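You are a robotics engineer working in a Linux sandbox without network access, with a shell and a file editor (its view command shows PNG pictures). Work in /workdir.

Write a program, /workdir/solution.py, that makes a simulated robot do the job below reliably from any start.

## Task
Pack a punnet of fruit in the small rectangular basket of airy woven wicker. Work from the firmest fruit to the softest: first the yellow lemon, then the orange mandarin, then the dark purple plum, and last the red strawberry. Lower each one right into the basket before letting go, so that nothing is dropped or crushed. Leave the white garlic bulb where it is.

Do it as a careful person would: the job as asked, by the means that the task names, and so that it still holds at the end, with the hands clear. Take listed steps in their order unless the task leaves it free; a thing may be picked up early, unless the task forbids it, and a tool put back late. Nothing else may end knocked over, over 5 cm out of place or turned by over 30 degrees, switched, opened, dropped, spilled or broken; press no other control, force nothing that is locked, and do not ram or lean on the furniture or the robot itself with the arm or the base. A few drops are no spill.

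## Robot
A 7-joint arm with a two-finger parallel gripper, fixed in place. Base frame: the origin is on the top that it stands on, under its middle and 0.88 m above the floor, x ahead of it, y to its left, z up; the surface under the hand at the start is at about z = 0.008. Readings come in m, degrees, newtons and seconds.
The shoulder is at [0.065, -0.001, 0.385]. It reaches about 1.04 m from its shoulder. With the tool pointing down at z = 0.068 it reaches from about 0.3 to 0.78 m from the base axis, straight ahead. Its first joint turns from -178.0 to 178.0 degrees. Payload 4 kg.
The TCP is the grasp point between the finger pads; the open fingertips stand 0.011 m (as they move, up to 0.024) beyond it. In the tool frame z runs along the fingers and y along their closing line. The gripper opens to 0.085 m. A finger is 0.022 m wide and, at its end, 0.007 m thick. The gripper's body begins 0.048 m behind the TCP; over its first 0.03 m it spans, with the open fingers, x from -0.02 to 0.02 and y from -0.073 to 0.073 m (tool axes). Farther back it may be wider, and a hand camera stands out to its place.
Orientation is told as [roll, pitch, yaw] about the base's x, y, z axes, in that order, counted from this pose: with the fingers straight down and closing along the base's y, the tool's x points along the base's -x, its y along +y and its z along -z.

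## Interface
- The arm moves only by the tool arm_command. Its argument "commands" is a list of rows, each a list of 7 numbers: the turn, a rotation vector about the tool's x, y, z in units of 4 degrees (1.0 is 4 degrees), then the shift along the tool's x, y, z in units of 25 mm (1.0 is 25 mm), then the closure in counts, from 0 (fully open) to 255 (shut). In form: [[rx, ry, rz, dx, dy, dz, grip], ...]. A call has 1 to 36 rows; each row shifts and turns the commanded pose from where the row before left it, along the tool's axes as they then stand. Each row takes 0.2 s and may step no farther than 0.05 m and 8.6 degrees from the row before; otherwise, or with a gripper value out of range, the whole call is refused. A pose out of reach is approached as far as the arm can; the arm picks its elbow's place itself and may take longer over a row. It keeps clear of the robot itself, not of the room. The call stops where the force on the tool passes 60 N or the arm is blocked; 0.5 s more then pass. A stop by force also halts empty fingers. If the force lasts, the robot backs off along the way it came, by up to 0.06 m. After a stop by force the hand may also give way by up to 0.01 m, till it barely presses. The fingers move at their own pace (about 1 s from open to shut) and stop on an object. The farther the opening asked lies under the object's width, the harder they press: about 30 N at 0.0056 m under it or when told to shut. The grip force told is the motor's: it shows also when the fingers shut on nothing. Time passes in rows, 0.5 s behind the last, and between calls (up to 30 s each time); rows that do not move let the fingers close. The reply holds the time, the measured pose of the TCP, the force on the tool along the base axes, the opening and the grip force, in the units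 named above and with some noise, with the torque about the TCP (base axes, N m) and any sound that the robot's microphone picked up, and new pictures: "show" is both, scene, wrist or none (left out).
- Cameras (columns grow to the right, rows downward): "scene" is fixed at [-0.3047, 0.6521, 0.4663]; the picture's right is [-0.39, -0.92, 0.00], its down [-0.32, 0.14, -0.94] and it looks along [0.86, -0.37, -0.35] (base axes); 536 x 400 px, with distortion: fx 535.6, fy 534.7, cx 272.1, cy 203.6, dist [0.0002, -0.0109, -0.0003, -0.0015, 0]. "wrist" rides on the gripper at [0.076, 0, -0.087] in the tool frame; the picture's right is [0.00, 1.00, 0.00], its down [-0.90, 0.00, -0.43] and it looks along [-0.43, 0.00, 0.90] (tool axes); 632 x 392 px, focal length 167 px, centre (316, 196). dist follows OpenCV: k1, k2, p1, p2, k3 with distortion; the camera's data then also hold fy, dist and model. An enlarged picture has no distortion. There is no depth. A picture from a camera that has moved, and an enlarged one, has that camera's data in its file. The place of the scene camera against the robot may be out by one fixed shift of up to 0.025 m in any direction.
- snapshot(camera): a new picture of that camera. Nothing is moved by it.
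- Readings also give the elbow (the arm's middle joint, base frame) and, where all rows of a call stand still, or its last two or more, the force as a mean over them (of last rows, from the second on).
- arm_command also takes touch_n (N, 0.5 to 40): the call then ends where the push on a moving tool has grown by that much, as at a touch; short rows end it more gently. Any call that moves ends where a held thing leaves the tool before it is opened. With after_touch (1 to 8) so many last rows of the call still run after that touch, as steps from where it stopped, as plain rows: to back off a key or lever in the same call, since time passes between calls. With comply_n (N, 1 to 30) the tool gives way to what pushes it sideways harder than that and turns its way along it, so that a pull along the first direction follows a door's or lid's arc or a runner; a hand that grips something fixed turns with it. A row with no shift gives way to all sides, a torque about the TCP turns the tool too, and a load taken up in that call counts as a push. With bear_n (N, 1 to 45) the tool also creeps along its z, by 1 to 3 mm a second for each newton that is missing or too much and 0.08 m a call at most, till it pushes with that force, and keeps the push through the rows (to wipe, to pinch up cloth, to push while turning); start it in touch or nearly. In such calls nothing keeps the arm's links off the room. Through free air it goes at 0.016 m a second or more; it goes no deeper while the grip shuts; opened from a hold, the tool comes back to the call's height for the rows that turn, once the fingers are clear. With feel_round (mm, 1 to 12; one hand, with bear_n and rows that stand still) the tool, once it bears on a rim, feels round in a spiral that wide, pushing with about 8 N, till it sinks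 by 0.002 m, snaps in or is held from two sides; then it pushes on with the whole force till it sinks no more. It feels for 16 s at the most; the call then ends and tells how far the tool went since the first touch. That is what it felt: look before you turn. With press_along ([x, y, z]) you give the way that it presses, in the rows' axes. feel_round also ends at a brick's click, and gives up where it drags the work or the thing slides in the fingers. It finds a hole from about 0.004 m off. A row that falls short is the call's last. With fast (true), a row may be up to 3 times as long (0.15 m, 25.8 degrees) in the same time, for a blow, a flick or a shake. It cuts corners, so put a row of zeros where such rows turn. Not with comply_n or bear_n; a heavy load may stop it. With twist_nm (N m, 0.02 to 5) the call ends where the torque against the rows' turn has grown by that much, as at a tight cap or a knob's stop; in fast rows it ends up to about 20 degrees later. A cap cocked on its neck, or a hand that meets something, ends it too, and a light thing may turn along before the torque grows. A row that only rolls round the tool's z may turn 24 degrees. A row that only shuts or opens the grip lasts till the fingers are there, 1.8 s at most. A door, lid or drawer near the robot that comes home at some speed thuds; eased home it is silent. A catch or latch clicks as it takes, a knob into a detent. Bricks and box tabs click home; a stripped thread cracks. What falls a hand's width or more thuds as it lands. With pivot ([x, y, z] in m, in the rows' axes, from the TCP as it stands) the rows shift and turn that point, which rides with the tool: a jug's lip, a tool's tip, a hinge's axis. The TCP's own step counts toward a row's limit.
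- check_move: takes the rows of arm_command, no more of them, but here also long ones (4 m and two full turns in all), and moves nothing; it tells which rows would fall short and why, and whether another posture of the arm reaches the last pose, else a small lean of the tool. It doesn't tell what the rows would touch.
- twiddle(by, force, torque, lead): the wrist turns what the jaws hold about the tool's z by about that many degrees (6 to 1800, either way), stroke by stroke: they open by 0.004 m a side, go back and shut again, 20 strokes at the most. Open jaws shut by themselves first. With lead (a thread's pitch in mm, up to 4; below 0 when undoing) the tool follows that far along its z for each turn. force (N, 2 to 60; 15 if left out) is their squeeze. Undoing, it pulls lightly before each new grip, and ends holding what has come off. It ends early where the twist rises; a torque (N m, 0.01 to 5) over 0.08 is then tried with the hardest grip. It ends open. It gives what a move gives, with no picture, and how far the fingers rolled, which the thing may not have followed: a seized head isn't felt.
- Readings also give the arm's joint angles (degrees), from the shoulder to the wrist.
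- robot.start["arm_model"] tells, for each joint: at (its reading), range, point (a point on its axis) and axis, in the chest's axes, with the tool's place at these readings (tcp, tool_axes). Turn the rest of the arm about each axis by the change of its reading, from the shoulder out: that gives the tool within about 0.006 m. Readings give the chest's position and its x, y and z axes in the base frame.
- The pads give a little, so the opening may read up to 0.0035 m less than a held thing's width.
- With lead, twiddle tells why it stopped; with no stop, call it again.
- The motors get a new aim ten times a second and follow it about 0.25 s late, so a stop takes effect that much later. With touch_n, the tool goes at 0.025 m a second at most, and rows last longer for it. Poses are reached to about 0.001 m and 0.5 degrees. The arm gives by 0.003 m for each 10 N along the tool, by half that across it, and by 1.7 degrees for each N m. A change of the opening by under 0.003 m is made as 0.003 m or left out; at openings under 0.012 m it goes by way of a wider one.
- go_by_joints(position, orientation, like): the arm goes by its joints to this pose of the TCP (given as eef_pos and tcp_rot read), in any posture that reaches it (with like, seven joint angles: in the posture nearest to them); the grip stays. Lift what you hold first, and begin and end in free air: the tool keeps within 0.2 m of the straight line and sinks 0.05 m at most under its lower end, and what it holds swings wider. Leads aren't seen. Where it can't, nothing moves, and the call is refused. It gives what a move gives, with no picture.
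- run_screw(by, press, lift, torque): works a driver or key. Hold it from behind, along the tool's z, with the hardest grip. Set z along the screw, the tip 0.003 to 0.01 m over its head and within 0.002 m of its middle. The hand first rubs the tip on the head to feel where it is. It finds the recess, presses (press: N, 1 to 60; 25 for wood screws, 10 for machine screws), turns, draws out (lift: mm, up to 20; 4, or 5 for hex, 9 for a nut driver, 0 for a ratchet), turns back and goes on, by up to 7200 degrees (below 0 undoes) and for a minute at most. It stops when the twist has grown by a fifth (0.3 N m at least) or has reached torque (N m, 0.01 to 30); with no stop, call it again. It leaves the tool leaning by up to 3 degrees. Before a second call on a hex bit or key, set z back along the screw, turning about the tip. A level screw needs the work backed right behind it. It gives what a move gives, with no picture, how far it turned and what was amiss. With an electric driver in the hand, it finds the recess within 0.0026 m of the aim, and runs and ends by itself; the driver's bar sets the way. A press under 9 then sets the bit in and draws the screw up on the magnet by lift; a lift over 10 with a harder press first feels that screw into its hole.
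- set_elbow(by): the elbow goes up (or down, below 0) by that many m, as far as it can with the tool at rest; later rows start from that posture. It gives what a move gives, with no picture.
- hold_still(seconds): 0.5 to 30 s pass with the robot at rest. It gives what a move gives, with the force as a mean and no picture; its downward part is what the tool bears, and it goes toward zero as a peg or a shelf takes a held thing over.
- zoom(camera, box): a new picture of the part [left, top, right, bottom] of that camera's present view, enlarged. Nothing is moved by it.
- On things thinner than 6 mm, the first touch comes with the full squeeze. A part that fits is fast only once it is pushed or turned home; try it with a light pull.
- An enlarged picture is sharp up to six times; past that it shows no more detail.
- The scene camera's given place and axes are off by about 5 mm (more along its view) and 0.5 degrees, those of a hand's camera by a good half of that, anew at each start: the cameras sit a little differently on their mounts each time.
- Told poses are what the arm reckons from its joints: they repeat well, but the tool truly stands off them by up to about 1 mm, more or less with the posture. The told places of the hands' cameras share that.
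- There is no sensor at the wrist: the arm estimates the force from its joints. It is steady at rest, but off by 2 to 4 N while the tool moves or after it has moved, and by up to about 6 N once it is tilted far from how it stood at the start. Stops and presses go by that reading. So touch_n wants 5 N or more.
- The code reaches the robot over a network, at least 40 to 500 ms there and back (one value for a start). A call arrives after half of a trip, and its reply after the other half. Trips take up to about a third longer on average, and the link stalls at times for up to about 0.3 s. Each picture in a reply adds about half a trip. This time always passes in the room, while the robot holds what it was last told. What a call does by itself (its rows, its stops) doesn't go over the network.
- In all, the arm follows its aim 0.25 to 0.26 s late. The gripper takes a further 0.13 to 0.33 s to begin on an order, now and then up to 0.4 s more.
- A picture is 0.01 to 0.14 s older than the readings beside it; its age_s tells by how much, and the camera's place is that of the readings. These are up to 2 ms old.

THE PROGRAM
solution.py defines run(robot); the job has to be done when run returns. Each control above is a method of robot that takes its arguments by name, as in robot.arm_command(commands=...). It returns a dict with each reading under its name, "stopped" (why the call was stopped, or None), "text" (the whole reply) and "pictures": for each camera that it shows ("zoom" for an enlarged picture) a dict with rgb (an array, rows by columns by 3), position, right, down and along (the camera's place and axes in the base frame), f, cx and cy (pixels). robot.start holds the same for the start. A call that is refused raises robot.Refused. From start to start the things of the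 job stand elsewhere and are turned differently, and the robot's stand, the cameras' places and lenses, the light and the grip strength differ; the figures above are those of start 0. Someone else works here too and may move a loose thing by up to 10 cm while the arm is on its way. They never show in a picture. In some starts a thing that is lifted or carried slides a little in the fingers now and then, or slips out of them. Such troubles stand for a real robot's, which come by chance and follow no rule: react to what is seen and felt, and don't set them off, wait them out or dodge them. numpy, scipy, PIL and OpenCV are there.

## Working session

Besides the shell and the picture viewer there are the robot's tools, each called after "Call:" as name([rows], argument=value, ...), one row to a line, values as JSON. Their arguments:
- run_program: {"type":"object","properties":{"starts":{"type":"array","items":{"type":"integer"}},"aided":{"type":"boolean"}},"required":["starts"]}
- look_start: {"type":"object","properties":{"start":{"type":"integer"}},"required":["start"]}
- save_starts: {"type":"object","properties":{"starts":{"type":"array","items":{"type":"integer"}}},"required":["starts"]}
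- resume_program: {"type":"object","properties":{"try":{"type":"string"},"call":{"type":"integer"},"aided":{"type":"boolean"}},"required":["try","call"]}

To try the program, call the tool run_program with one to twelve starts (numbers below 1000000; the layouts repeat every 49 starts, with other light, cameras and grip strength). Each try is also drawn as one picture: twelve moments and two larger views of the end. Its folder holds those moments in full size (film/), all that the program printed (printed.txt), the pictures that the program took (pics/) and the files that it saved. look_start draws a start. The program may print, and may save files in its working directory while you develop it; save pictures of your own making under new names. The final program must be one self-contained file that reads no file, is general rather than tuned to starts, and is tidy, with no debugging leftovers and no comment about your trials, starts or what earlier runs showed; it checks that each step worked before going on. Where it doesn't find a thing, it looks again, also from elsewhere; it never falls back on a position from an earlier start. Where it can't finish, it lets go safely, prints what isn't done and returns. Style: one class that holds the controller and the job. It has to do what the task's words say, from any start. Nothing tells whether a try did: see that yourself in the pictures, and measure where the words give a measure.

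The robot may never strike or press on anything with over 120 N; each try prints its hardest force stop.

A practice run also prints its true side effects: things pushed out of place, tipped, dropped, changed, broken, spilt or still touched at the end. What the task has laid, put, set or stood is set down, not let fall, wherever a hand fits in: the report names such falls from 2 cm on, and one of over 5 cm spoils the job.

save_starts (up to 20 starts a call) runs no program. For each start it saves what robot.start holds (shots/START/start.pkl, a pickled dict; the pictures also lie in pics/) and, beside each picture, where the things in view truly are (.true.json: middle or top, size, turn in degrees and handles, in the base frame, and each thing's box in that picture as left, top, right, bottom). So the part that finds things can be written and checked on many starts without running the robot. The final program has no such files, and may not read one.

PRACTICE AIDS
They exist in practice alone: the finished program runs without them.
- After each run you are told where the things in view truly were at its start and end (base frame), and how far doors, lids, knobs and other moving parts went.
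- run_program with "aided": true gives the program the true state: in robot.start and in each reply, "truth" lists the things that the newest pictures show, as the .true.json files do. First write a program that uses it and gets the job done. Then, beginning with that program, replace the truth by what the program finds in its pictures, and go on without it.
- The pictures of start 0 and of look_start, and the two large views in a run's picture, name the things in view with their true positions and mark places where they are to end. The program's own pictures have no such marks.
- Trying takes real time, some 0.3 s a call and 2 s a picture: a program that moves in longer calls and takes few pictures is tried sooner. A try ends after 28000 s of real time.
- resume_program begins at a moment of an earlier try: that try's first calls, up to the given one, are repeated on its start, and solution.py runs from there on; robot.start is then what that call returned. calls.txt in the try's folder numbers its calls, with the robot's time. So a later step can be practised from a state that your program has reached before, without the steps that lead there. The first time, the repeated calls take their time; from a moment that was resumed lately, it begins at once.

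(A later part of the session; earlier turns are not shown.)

View /workdir/dev/m065.png

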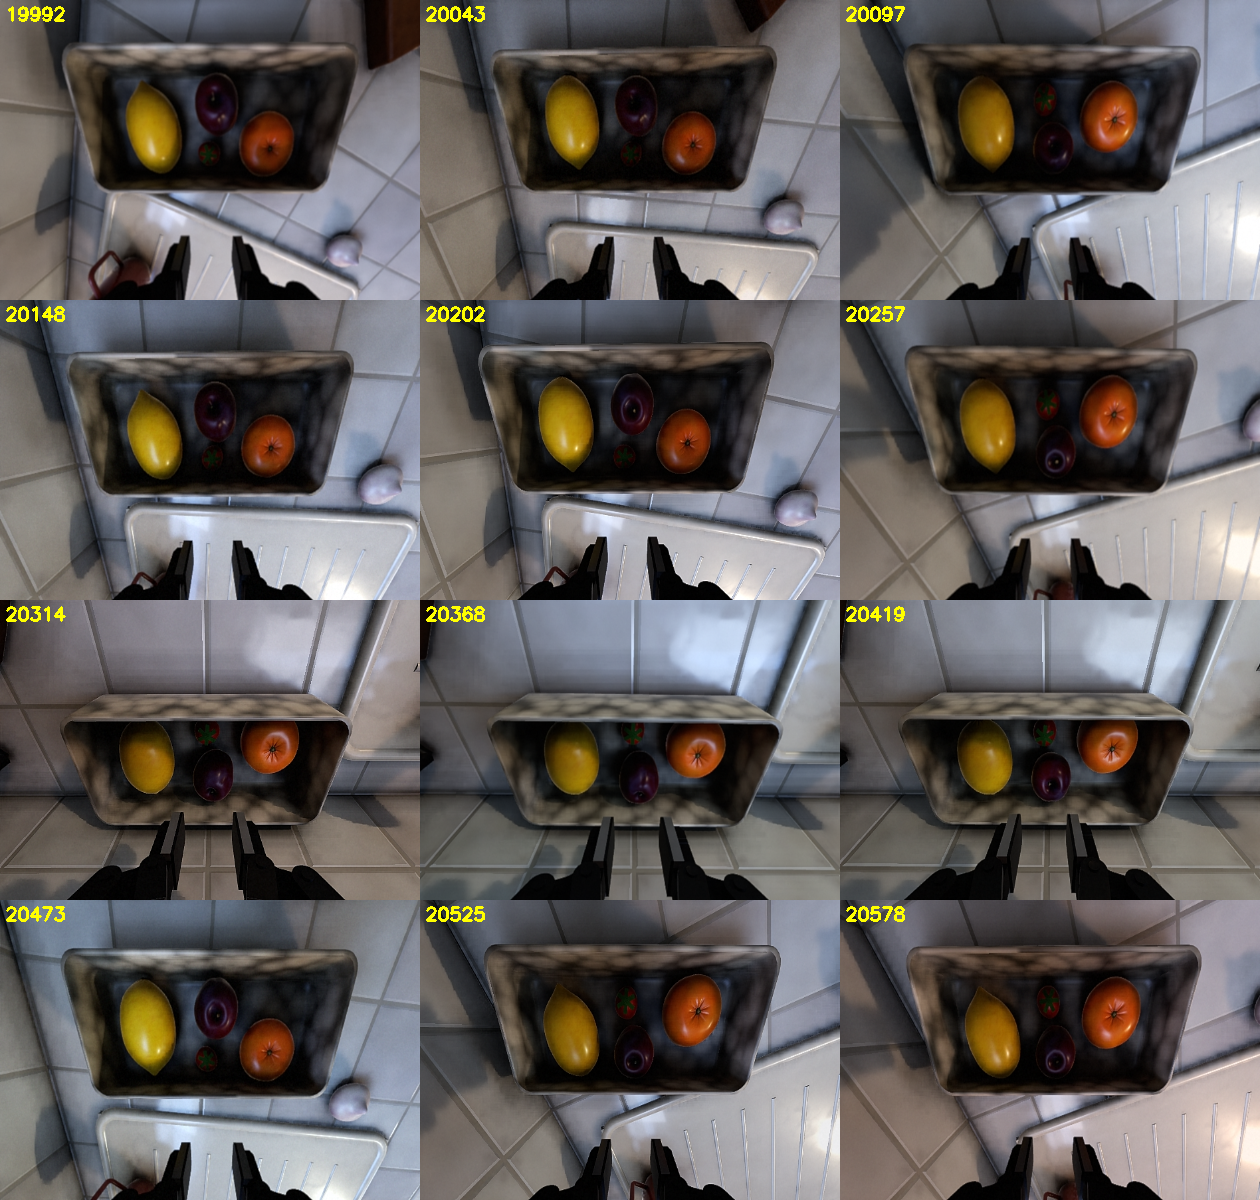

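Call:
run_program(starts=[49001,49052,49104,49157,49211,49263,49316,49373,49429,49483,49536,49587])

```text
start 49001: the program ran to its end; ended at 213 s after 123 calls; force stops 0; side effects: none; picture: runs/066_start49001/film.png
truly, at the start (base frame, m): lemon middle [0.331, 0.469, 0.036], turned 3.0 degrees; condiment basket middle [0.662, 0.12, 0.035], turned -90.0 degrees; mandarin middle [0.244, 0.639, 0.031], turned 114.0 degrees; plum middle [0.356, 0.326, 0.035], turned -63.0 degrees; strawberry middle [0.484, 0.678, 0.021], turned 30.0 degrees; red mug middle [0.619, 0.395, 0.058], turned -60.0 degrees; garlic middle [0.3, 0.23, 0.023], turned -90.0 degrees; small glass middle [0.62, 0.5, 0.036], turned -90.0 degrees
truly, at the end (base frame, m): lemon middle [0.665, 0.05, 0.033], turned -176.0 degrees; condiment basket middle [0.662, 0.12, 0.035], turned -90.0 degrees; mandarin middle [0.649, 0.189, 0.027], turned 35.0 degrees; plum middle [0.685, 0.125, 0.031], turned 169.0 degrees; strawberry middle [0.643, 0.119, 0.017], turned 150.0 degrees; red mug middle [0.619, 0.395, 0.058], turned -60.0 degrees; garlic middle [0.3, 0.23, 0.023], turned -90.0 degrees; small glass middle [0.62, 0.5, 0.036], turned -90.0 degrees
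truly, parts that move: toaster lever slides from 0 (shut) to 76 (open) mm: -0 at the start, -0 to -0 on the way, -0 at the end; tap lever turns from 0 (shut) to 28 (open) degrees: -0 at the start, -0 to -0 on the way, -0 at the end; tap spout turns from -10 (shut) to 70 (open) degrees: 0 at the start, 0 to 0 on the way, 0 at the end
All four fruits were set down in the basket.

start 49052: the program ran to its end; ended at 226 s after 121 calls; force stops 0; side effects: none; picture: runs/066_start49052/film.png
truly, at the start (base frame, m): lemon middle [0.408, 0.467, 0.036], turned -58.0 degrees; condiment basket middle [0.528, 0.171, 0.035], turned -28.0 degrees; mandarin middle [0.578, 0.671, 0.031], turned 12.0 degrees; plum middle [0.291, 0.474, 0.035], turned -45.0 degrees; strawberry middle [0.32, 0.405, 0.021], turned -41.0 degrees; garlic middle [0.3, 0.23, 0.023], turned -90.0 degrees; red mug middle [0.619, 0.395, 0.058], turned -60.0 degrees; small glass middle [0.62, 0.5, 0.036], turned -90.0 degrees
truly, at the end (base frame, m): lemon middle [0.588, 0.138, 0.033], turned -116.0 degrees; condiment basket middle [0.528, 0.171, 0.035], turned -28.0 degrees; mandarin middle [0.466, 0.194, 0.027], turned -162.0 degrees; plum middle [0.532, 0.192, 0.031], turned -140.0 degrees; strawberry middle [0.518, 0.148, 0.017], turned -61.0 degrees; red mug middle [0.619, 0.395, 0.058], turned -60.0 degrees; small glass middle [0.62, 0.5, 0.036], turned -90.0 degrees; garlic middle [0.3, 0.23, 0.023], turned -90.0 degrees
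truly, parts that move: toaster lever slides from 0 (shut) to 76 (open) mm: -0 at the start, -0 to -0 on the way, -0 at the end; tap lever turns from 0 (shut) to 28 (open) degrees: -0 at the start, -0 to -0 on the way, -0 at the end
All four fruits were set down in the basket.

start 49104: the program ran to its end; ended at 176 s after 122 calls; force stops 0; side effects: none; picture: runs/066_start49104/film.png
truly, at the start (base frame, m): lemon middle [0.4, 0.445, 0.036], turned -64.0 degrees; condiment basket middle [0.535, 0.153, 0.035], turned 169.0 degrees; mandarin middle [0.293, 0.632, 0.031], turned 108.0 degrees; plum middle [0.256, 0.542, 0.035], turned -132.0 degrees; strawberry middle [0.255, 0.456, 0.021], turned 68.0 degrees
truly, at the end (base frame, m): lemon middle [0.609, 0.136, 0.032], turned -102.0 degrees; condiment basket middle [0.535, 0.153, 0.035], turned 169.0 degrees; mandarin middle [0.468, 0.15, 0.027], turned 39.0 degrees; plum middle [0.536, 0.173, 0.031], turned 94.0 degrees; strawberry middle [0.536, 0.127, 0.017], turned 39.0 degrees; red mug middle [0.619, 0.395, 0.058], turned -60.0 degrees; small glass middle [0.62, 0.5, 0.036], turned -90.0 degrees; garlic middle [0.3, 0.23, 0.023], turned -90.0 degrees
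truly, parts that move: toaster cancel button slides from 0 (shut) to 2 (open) mm: -0 at the start, -0 to -0 on the way, -0 at the end
All four fruits were set down in the basket.

start 49157: the program ran to its end; ended at 188 s after 122 calls; force stops 0; side effects: none; picture: runs/066_start49157/film.png
truly, at the start (base frame, m): lemon middle [0.375, 0.325, 0.036], turned 29.0 degrees; condiment basket middle [0.593, 0.175, 0.035], turned -27.0 degrees; mandarin middle [0.289, 0.547, 0.031], turned -167.0 degrees; plum middle [0.274, 0.411, 0.035], turned 145.0 degrees; strawberry middle [0.39, 0.486, 0.021], turned -28.0 degrees; garlic middle [0.3, 0.23, 0.023], turned -90.0 degrees
truly, at the end (base frame, m): lemon middle [0.656, 0.142, 0.033], turned -113.0 degrees; condiment basket middle [0.593, 0.175, 0.035], turned -27.0 degrees; mandarin middle [0.53, 0.191, 0.027], turned 151.0 degrees; plum middle [0.601, 0.195, 0.031], turned 81.0 degrees; strawberry middle [0.588, 0.151, 0.017], turned -59.0 degrees; red mug middle [0.619, 0.395, 0.058], turned -60.0 degrees; small glass middle [0.62, 0.5, 0.036], turned -90.0 degrees; garlic middle [0.3, 0.23, 0.023], turned -90.0 degrees
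truly, parts that move: toaster lever slides from 0 (shut) to 76 (open) mm: -0 at the start, -0 to -0 on the way, -0 at the end
All four fruits were set down in the basket.

start 49211: the program ran to its end; ended at 242 s after 140 calls; force stops 0; side effects: none; picture: runs/066_start49211/film.png
truly, at the start (base frame, m): lemon middle [0.459, 0.482, 0.036], turned -56.0 degrees; condiment basket middle [0.662, 0.12, 0.035], turned -90.0 degrees; mandarin middle [0.377, 0.678, 0.031], turned 93.0 degrees; plum middle [0.251, 0.451, 0.035], turned 125.0 degrees; strawberry middle [0.382, 0.533, 0.021], turned -106.0 degrees; garlic middle [0.3, 0.23, 0.023], turned -90.0 degrees; toaster middle [0.379, -0.163, 0.125], turned -40.0 degrees; red mug middle [0.619, 0.395, 0.058], turned -60.0 degrees
truly, at the end (base frame, m): lemon middle [0.667, 0.044, 0.032], turned -178.0 degrees; condiment basket middle [0.662, 0.12, 0.035], turned -90.0 degrees; mandarin middle [0.647, 0.187, 0.027], turned 21.0 degrees; plum middle [0.684, 0.127, 0.031], turned -156.0 degrees; strawberry middle [0.641, 0.116, 0.017], turned 125.0 degrees; red mug middle [0.619, 0.395, 0.058], turned -60.0 degrees; garlic middle [0.3, 0.23, 0.023], turned -90.0 degrees; small glass middle [0.62, 0.5, 0.036], turned -90.0 degrees
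truly, parts that move: tap lever turns from 0 (shut) to 28 (open) degrees: -0 at the start, -0 to -0 on the way, -0 at the end
strawberry: the strawberry is not where it was
All four fruits were set down in the basket.

start 49263: the program ran to its end; ended at 189 s after 128 calls; force stops 0; side effects: none; picture: runs/066_start49263/film.png
truly, at the start (base frame, m): lemon middle [0.246, 0.467, 0.036], turned -63.0 degrees; condiment basket middle [0.662, 0.12, 0.035], turned -90.0 degrees; mandarin middle [0.569, 0.613, 0.031], turned -134.0 degrees; plum middle [0.388, 0.426, 0.035], turned 161.0 degrees; strawberry middle [0.275, 0.633, 0.021], turned 10.0 degrees; garlic middle [0.3, 0.23, 0.023], turned -90.0 degrees; red mug middle [0.619, 0.395, 0.058], turned -60.0 degrees
truly, at the end (base frame, m): lemon middle [0.66, 0.048, 0.033], turned -177.0 degrees; condiment basket middle [0.662, 0.12, 0.035], turned -90.0 degrees; mandarin middle [0.645, 0.184, 0.027], turned 163.0 degrees; plum middle [0.682, 0.122, 0.031], turned 9.0 degrees; strawberry middle [0.638, 0.111, 0.017], turned -71.0 degrees; red mug middle [0.619, 0.395, 0.058], turned -60.0 degrees; small glass middle [0.62, 0.5, 0.036], turned -90.0 degrees; garlic middle [0.3, 0.23, 0.023], turned -90.0 degrees
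truly, parts that move: tap spout turns from -10 (shut) to 70 (open) degrees: 0 at the start, 0 to 0 on the way, 0 at the end
All four fruits were set down in the basket.

start 49316: the program ran to its end; ended at 243 s after 121 calls; force stops 0; side effects: none; picture: runs/066_start49316/film.png
truly, at the start (base frame, m): lemon middle [0.485, 0.322, 0.036], turned 158.0 degrees; condiment basket middle [0.662, 0.12, 0.035], turned -90.0 degrees; mandarin middle [0.396, 0.515, 0.031], turned 136.0 degrees; plum middle [0.359, 0.346, 0.035], turned -35.0 degrees; strawberry middle [0.425, 0.428, 0.021], turned 98.0 degrees; garlic middle [0.3, 0.23, 0.023], turned -90.0 degrees
truly, at the end (base frame, m): lemon middle [0.666, 0.057, 0.032], turned -3.0 degrees; condiment basket middle [0.662, 0.12, 0.035], turned -90.0 degrees; mandarin middle [0.65, 0.187, 0.027], turned 75.0 degrees; plum middle [0.686, 0.13, 0.031], turned 156.0 degrees; strawberry middle [0.642, 0.119, 0.017], turned 53.0 degrees; red mug middle [0.619, 0.395, 0.058], turned -60.0 degrees; small glass middle [0.62, 0.5, 0.036], turned -90.0 degrees; garlic middle [0.3, 0.23, 0.023], turned -90.0 degrees
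All four fruits were set down in the basket.

start 49373: the program ran to its end; ended at 252 s after 127 calls; force stops 0; side effects: none; picture: runs/066_start49373/film.png
truly, at the start (base frame, m): lemon middle [0.494, 0.65, 0.036], turned -72.0 degrees; condiment basket middle [0.662, 0.12, 0.035], turned -90.0 degrees; mandarin middle [0.368, 0.587, 0.031], turned 35.0 degrees; plum middle [0.284, 0.342, 0.035], turned -137.0 degrees; strawberry middle [0.342, 0.519, 0.021], turned 0.0 degrees; garlic middle [0.3, 0.23, 0.023], turned -90.0 degrees; toaster middle [0.379, -0.163, 0.125], turned -40.0 degrees; toaster board middle [0.365, -0.18, 0.015], turned -130.0 degrees
truly, at the end (base frame, m): lemon middle [0.668, 0.05, 0.032], turned 5.0 degrees; condiment basket middle [0.663, 0.12, 0.035], turned -90.0 degrees; mandarin middle [0.652, 0.183, 0.027], turned -34.0 degrees; plum middle [0.685, 0.124, 0.031], turned 26.0 degrees; strawberry middle [0.64, 0.114, 0.017], turned -61.0 degrees; red mug middle [0.619, 0.395, 0.058], turned -60.0 degrees; small glass middle [0.62, 0.5, 0.036], turned -90.0 degrees; garlic middle [0.3, 0.23, 0.023], turned -90.0 degrees
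truly, parts that move: tap spout turns from -10 (shut) to 70 (open) degrees: 0 at the start, 0 to 0 on the way, 0 at the end; corner drawer slides from 0 (shut) to 288 (open) mm: 0 at the start, 0 to 0 on the way, 0 at the end
All four fruits were set down in the basket.

start 49429: the program ran to its end; ended at 190 s after 122 calls; force stops 0; side effects: none; picture: runs/066_start49429/film.png
truly, at the start (base frame, m): lemon middle [0.422, 0.331, 0.036], turned -143.0 degrees; condiment basket middle [0.586, 0.153, 0.035], turned 5.0 degrees; mandarin middle [0.511, 0.631, 0.031], turned -69.0 degrees; plum middle [0.481, 0.478, 0.035], turned -66.0 degrees; strawberry middle [0.311, 0.505, 0.021], turned -177.0 degrees; garlic middle [0.3, 0.23, 0.023], turned -90.0 degrees; red mug middle [0.619, 0.395, 0.058], turned -60.0 degrees; small glass middle [0.62, 0.5, 0.036], turned -90.0 degrees
truly, at the end (base frame, m): lemon middle [0.654, 0.162, 0.032], turned 102.0 degrees; condiment basket middle [0.586, 0.153, 0.035], turned 5.0 degrees; mandarin middle [0.518, 0.163, 0.027], turned 157.0 degrees; plum middle [0.584, 0.133, 0.031], turned -83.0 degrees; strawberry middle [0.587, 0.181, 0.017], turned 142.0 degrees; red mug middle [0.619, 0.395, 0.058], turned -60.0 degrees; garlic middle [0.3, 0.23, 0.023], turned -90.0 degrees; small glass middle [0.62, 0.5, 0.036], turned -90.0 degrees
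All four fruits were set down in the basket.

start 49483: the program ran to its end; ended at 208 s after 135 calls; force stops 0; side effects: none; picture: runs/066_start49483/film.png
truly, at the start (base frame, m): lemon middle [0.285, 0.496, 0.036], turned 11.0 degrees; condiment basket middle [0.662, 0.036, 0.035], turned 87.0 degrees; mandarin middle [0.492, 0.55, 0.031], turned -159.0 degrees; plum middle [0.384, 0.504, 0.035], turned 144.0 degrees; strawberry middle [0.313, 0.398, 0.021], turned 40.0 degrees; garlic middle [0.3, 0.23, 0.023], turned -90.0 degrees; red mug middle [0.619, 0.395, 0.058], turned -60.0 degrees; small glass middle [0.62, 0.5, 0.036], turned -90.0 degrees
truly, at the end (base frame, m): lemon middle [0.658, -0.036, 0.033], turned 179.0 degrees; condiment basket middle [0.662, 0.036, 0.035], turned 87.0 degrees; mandarin middle [0.653, 0.103, 0.027], turned 122.0 degrees; plum middle [0.685, 0.039, 0.031], turned 6.0 degrees; strawberry middle [0.64, 0.034, 0.017], turned -56.0 degrees; red mug middle [0.619, 0.395, 0.058], turned -60.0 degrees; garlic middle [0.3, 0.23, 0.023], turned -90.0 degrees; small glass middle [0.62, 0.5, 0.036], turned -90.0 degrees
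strawberry: the strawberry is not where it was
All four fruits were set down in the basket.

start 49536: the program ran to its end; ended at 213 s after 123 calls; force stops 0; side effects: none; picture: runs/066_start49536/film.png
truly, at the start (base frame, m): lemon middle [0.503, 0.64, 0.036], turned 48.0 degrees; condiment basket middle [0.491, 0.214, 0.035], turned -180.0 degrees; mandarin middle [0.336, 0.651, 0.031], turned 104.0 degrees; plum middle [0.301, 0.539, 0.035], turned -65.0 degrees; strawberry middle [0.25, 0.424, 0.021], turned 134.0 degrees; garlic middle [0.3, 0.23, 0.023], turned -90.0 degrees
truly, at the end (base frame, m): lemon middle [0.561, 0.216, 0.033], turned -83.0 degrees; condiment basket middle [0.491, 0.214, 0.035], turned -180.0 degrees; mandarin middle [0.425, 0.227, 0.027], turned 33.0 degrees; plum middle [0.485, 0.193, 0.031], turned -89.0 degrees; strawberry middle [0.496, 0.241, 0.017], turned 115.0 degrees; red mug middle [0.619, 0.395, 0.058], turned -60.0 degrees; small glass middle [0.62, 0.5, 0.036], turned -90.0 degrees; garlic middle [0.3, 0.23, 0.023], turned -90.0 degrees
All four fruits were set down in the basket.

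start 49587: the program ran to its end; ended at 264 s after 131 calls; force stops 0; side effects: none; picture: runs/066_start49587/film.png
truly, at the start (base frame, m): lemon middle [0.484, 0.532, 0.036], turned -101.0 degrees; condiment basket middle [0.677, 0.072, 0.035], turned -90.0 degrees; mandarin middle [0.484, 0.671, 0.031], turned -169.0 degrees; plum middle [0.352, 0.348, 0.035], turned 138.0 degrees; strawberry middle [0.387, 0.655, 0.021], turned 8.0 degrees; toaster lever middle [0.359, -0.187, 0.157], slid to -0.0 (shut 0.0, open 0.076); toaster middle [0.379, -0.163, 0.125], turned -40.0 degrees; garlic middle [0.3, 0.23, 0.023], turned -90.0 degrees; toaster board middle [0.365, -0.18, 0.015], turned -130.0 degrees
truly, at the end (base frame, m): lemon middle [0.678, -0.001, 0.032], turned 3.0 degrees; condiment basket middle [0.675, 0.072, 0.035], turned -91.0 degrees; mandarin middle [0.662, 0.137, 0.027], turned 134.0 degrees; plum middle [0.687, 0.074, 0.031], turned -10.0 degrees; strawberry middle [0.647, 0.065, 0.017], turned -62.0 degrees; red mug middle [0.619, 0.395, 0.058], turned -60.0 degrees; garlic middle [0.3, 0.23, 0.023], turned -90.0 degrees; small glass middle [0.62, 0.5, 0.036], turned -90.0 degrees
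truly, parts that move: toaster lever slides from 0 (shut) to 76 (open) mm: -0 at the start, -0 to -0 on the way, -0 at the end; tap spout turns from -10 (shut) to 70 (open) degrees: 0 at the start, 0 to 0 on the way, 0 at the end; tap lever turns from 0 (shut) to 28 (open) degrees: -0 at the start, -0 to -0 on the way, -0 at the end
All four fruits were set down in the basket.
```

```bash
cd /workdir; python3 - <<'EOF'
import glob,cv2,numpy as np,os
T=[]
for d in sorted(glob.glob('runs/066_*')):
    f=sorted(glob.glob(d+'/pics/*.png'))[-1]
    im=cv2.imread(f); im=cv2.resize(im,(420,300))
    cv2.putText(im,d.split('start')[1],(5,20),0,0.6,(0,255,255),2); T.append(im)
cv2.imwrite('dev/m066.png',np.vstack([np.hstack(T[i:i+3]) for i in range(0,12,3)]))
R=[]
for s in ('49211','49483'):
    F=sorted(glob.glob(f'runs/066_start{s}/film/*.png')); T=[]
    for f in (F[0],F[7],F[8],F[9],F[10],F[11]):
        im=cv2.resize(cv2.imread(f),(430,320)); cv2.putText(im,s+' '+os.path.basename(f),(5,20),0,0.6,(0,255,255),2); T.append(im)
    R+=[np.hstack(T[:3]),np.hstack(T[3:])]
cv2.imwrite('dev/m066b.png',np.vstack(R))
EOF
md5sum solution.py runs/066_start49587/solution.py; awk 'length>100' solution.py; grep -n -i -E "open\(|pickle|import os|truth|debug|trial|start [0-9]" solution.py; grep -c "^class " solution.py; python3 -m pyflakes solution.py 2>&1 | head
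```

```text
e5184a6debdc74e659dc102375c23125  solution.py
e5184a6debdc74e659dc102375c23125  runs/066_start49587/solution.py
1
python3.13: No module named pyflakes
```

View /workdir/dev/m066.png

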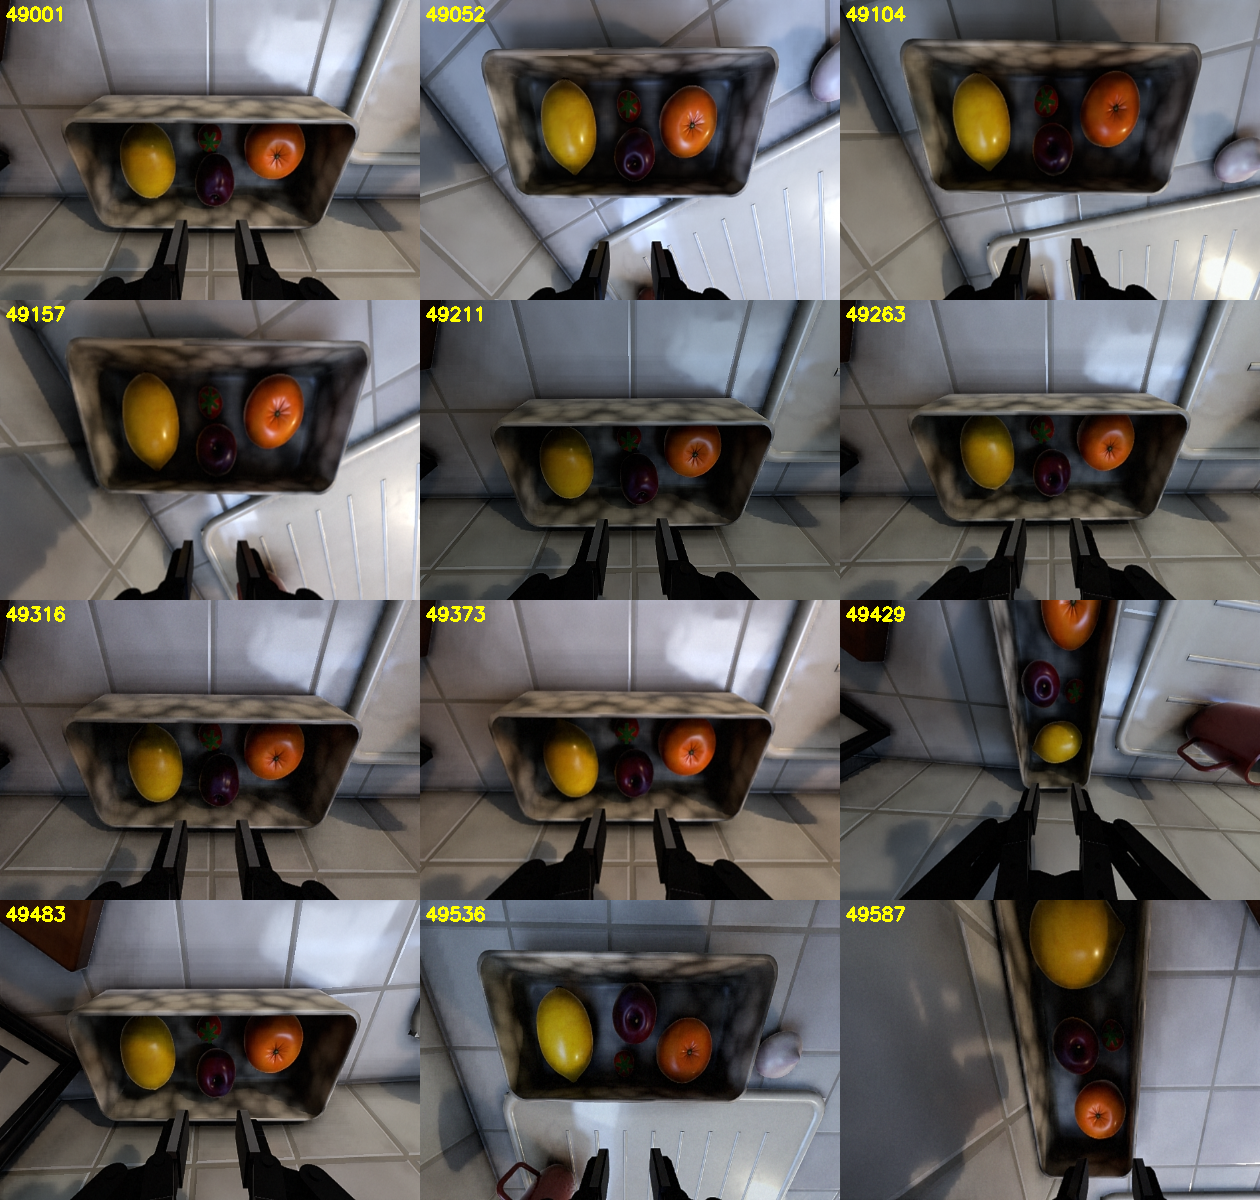

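View /workdir/dev/m066b.png

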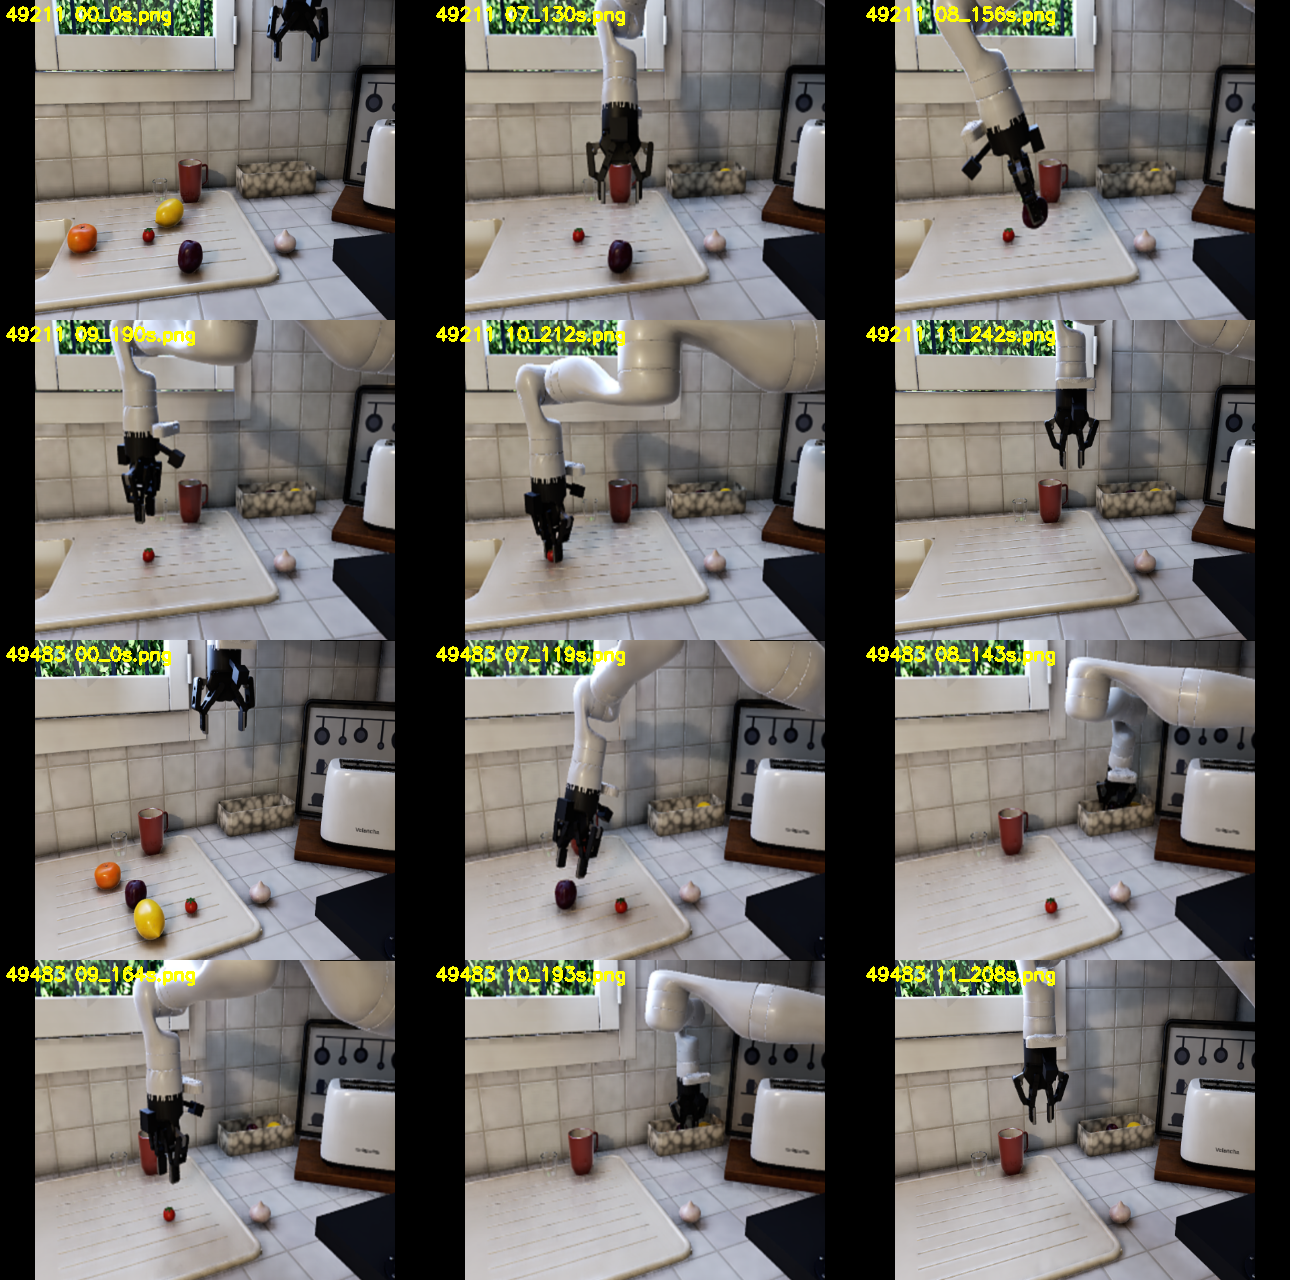

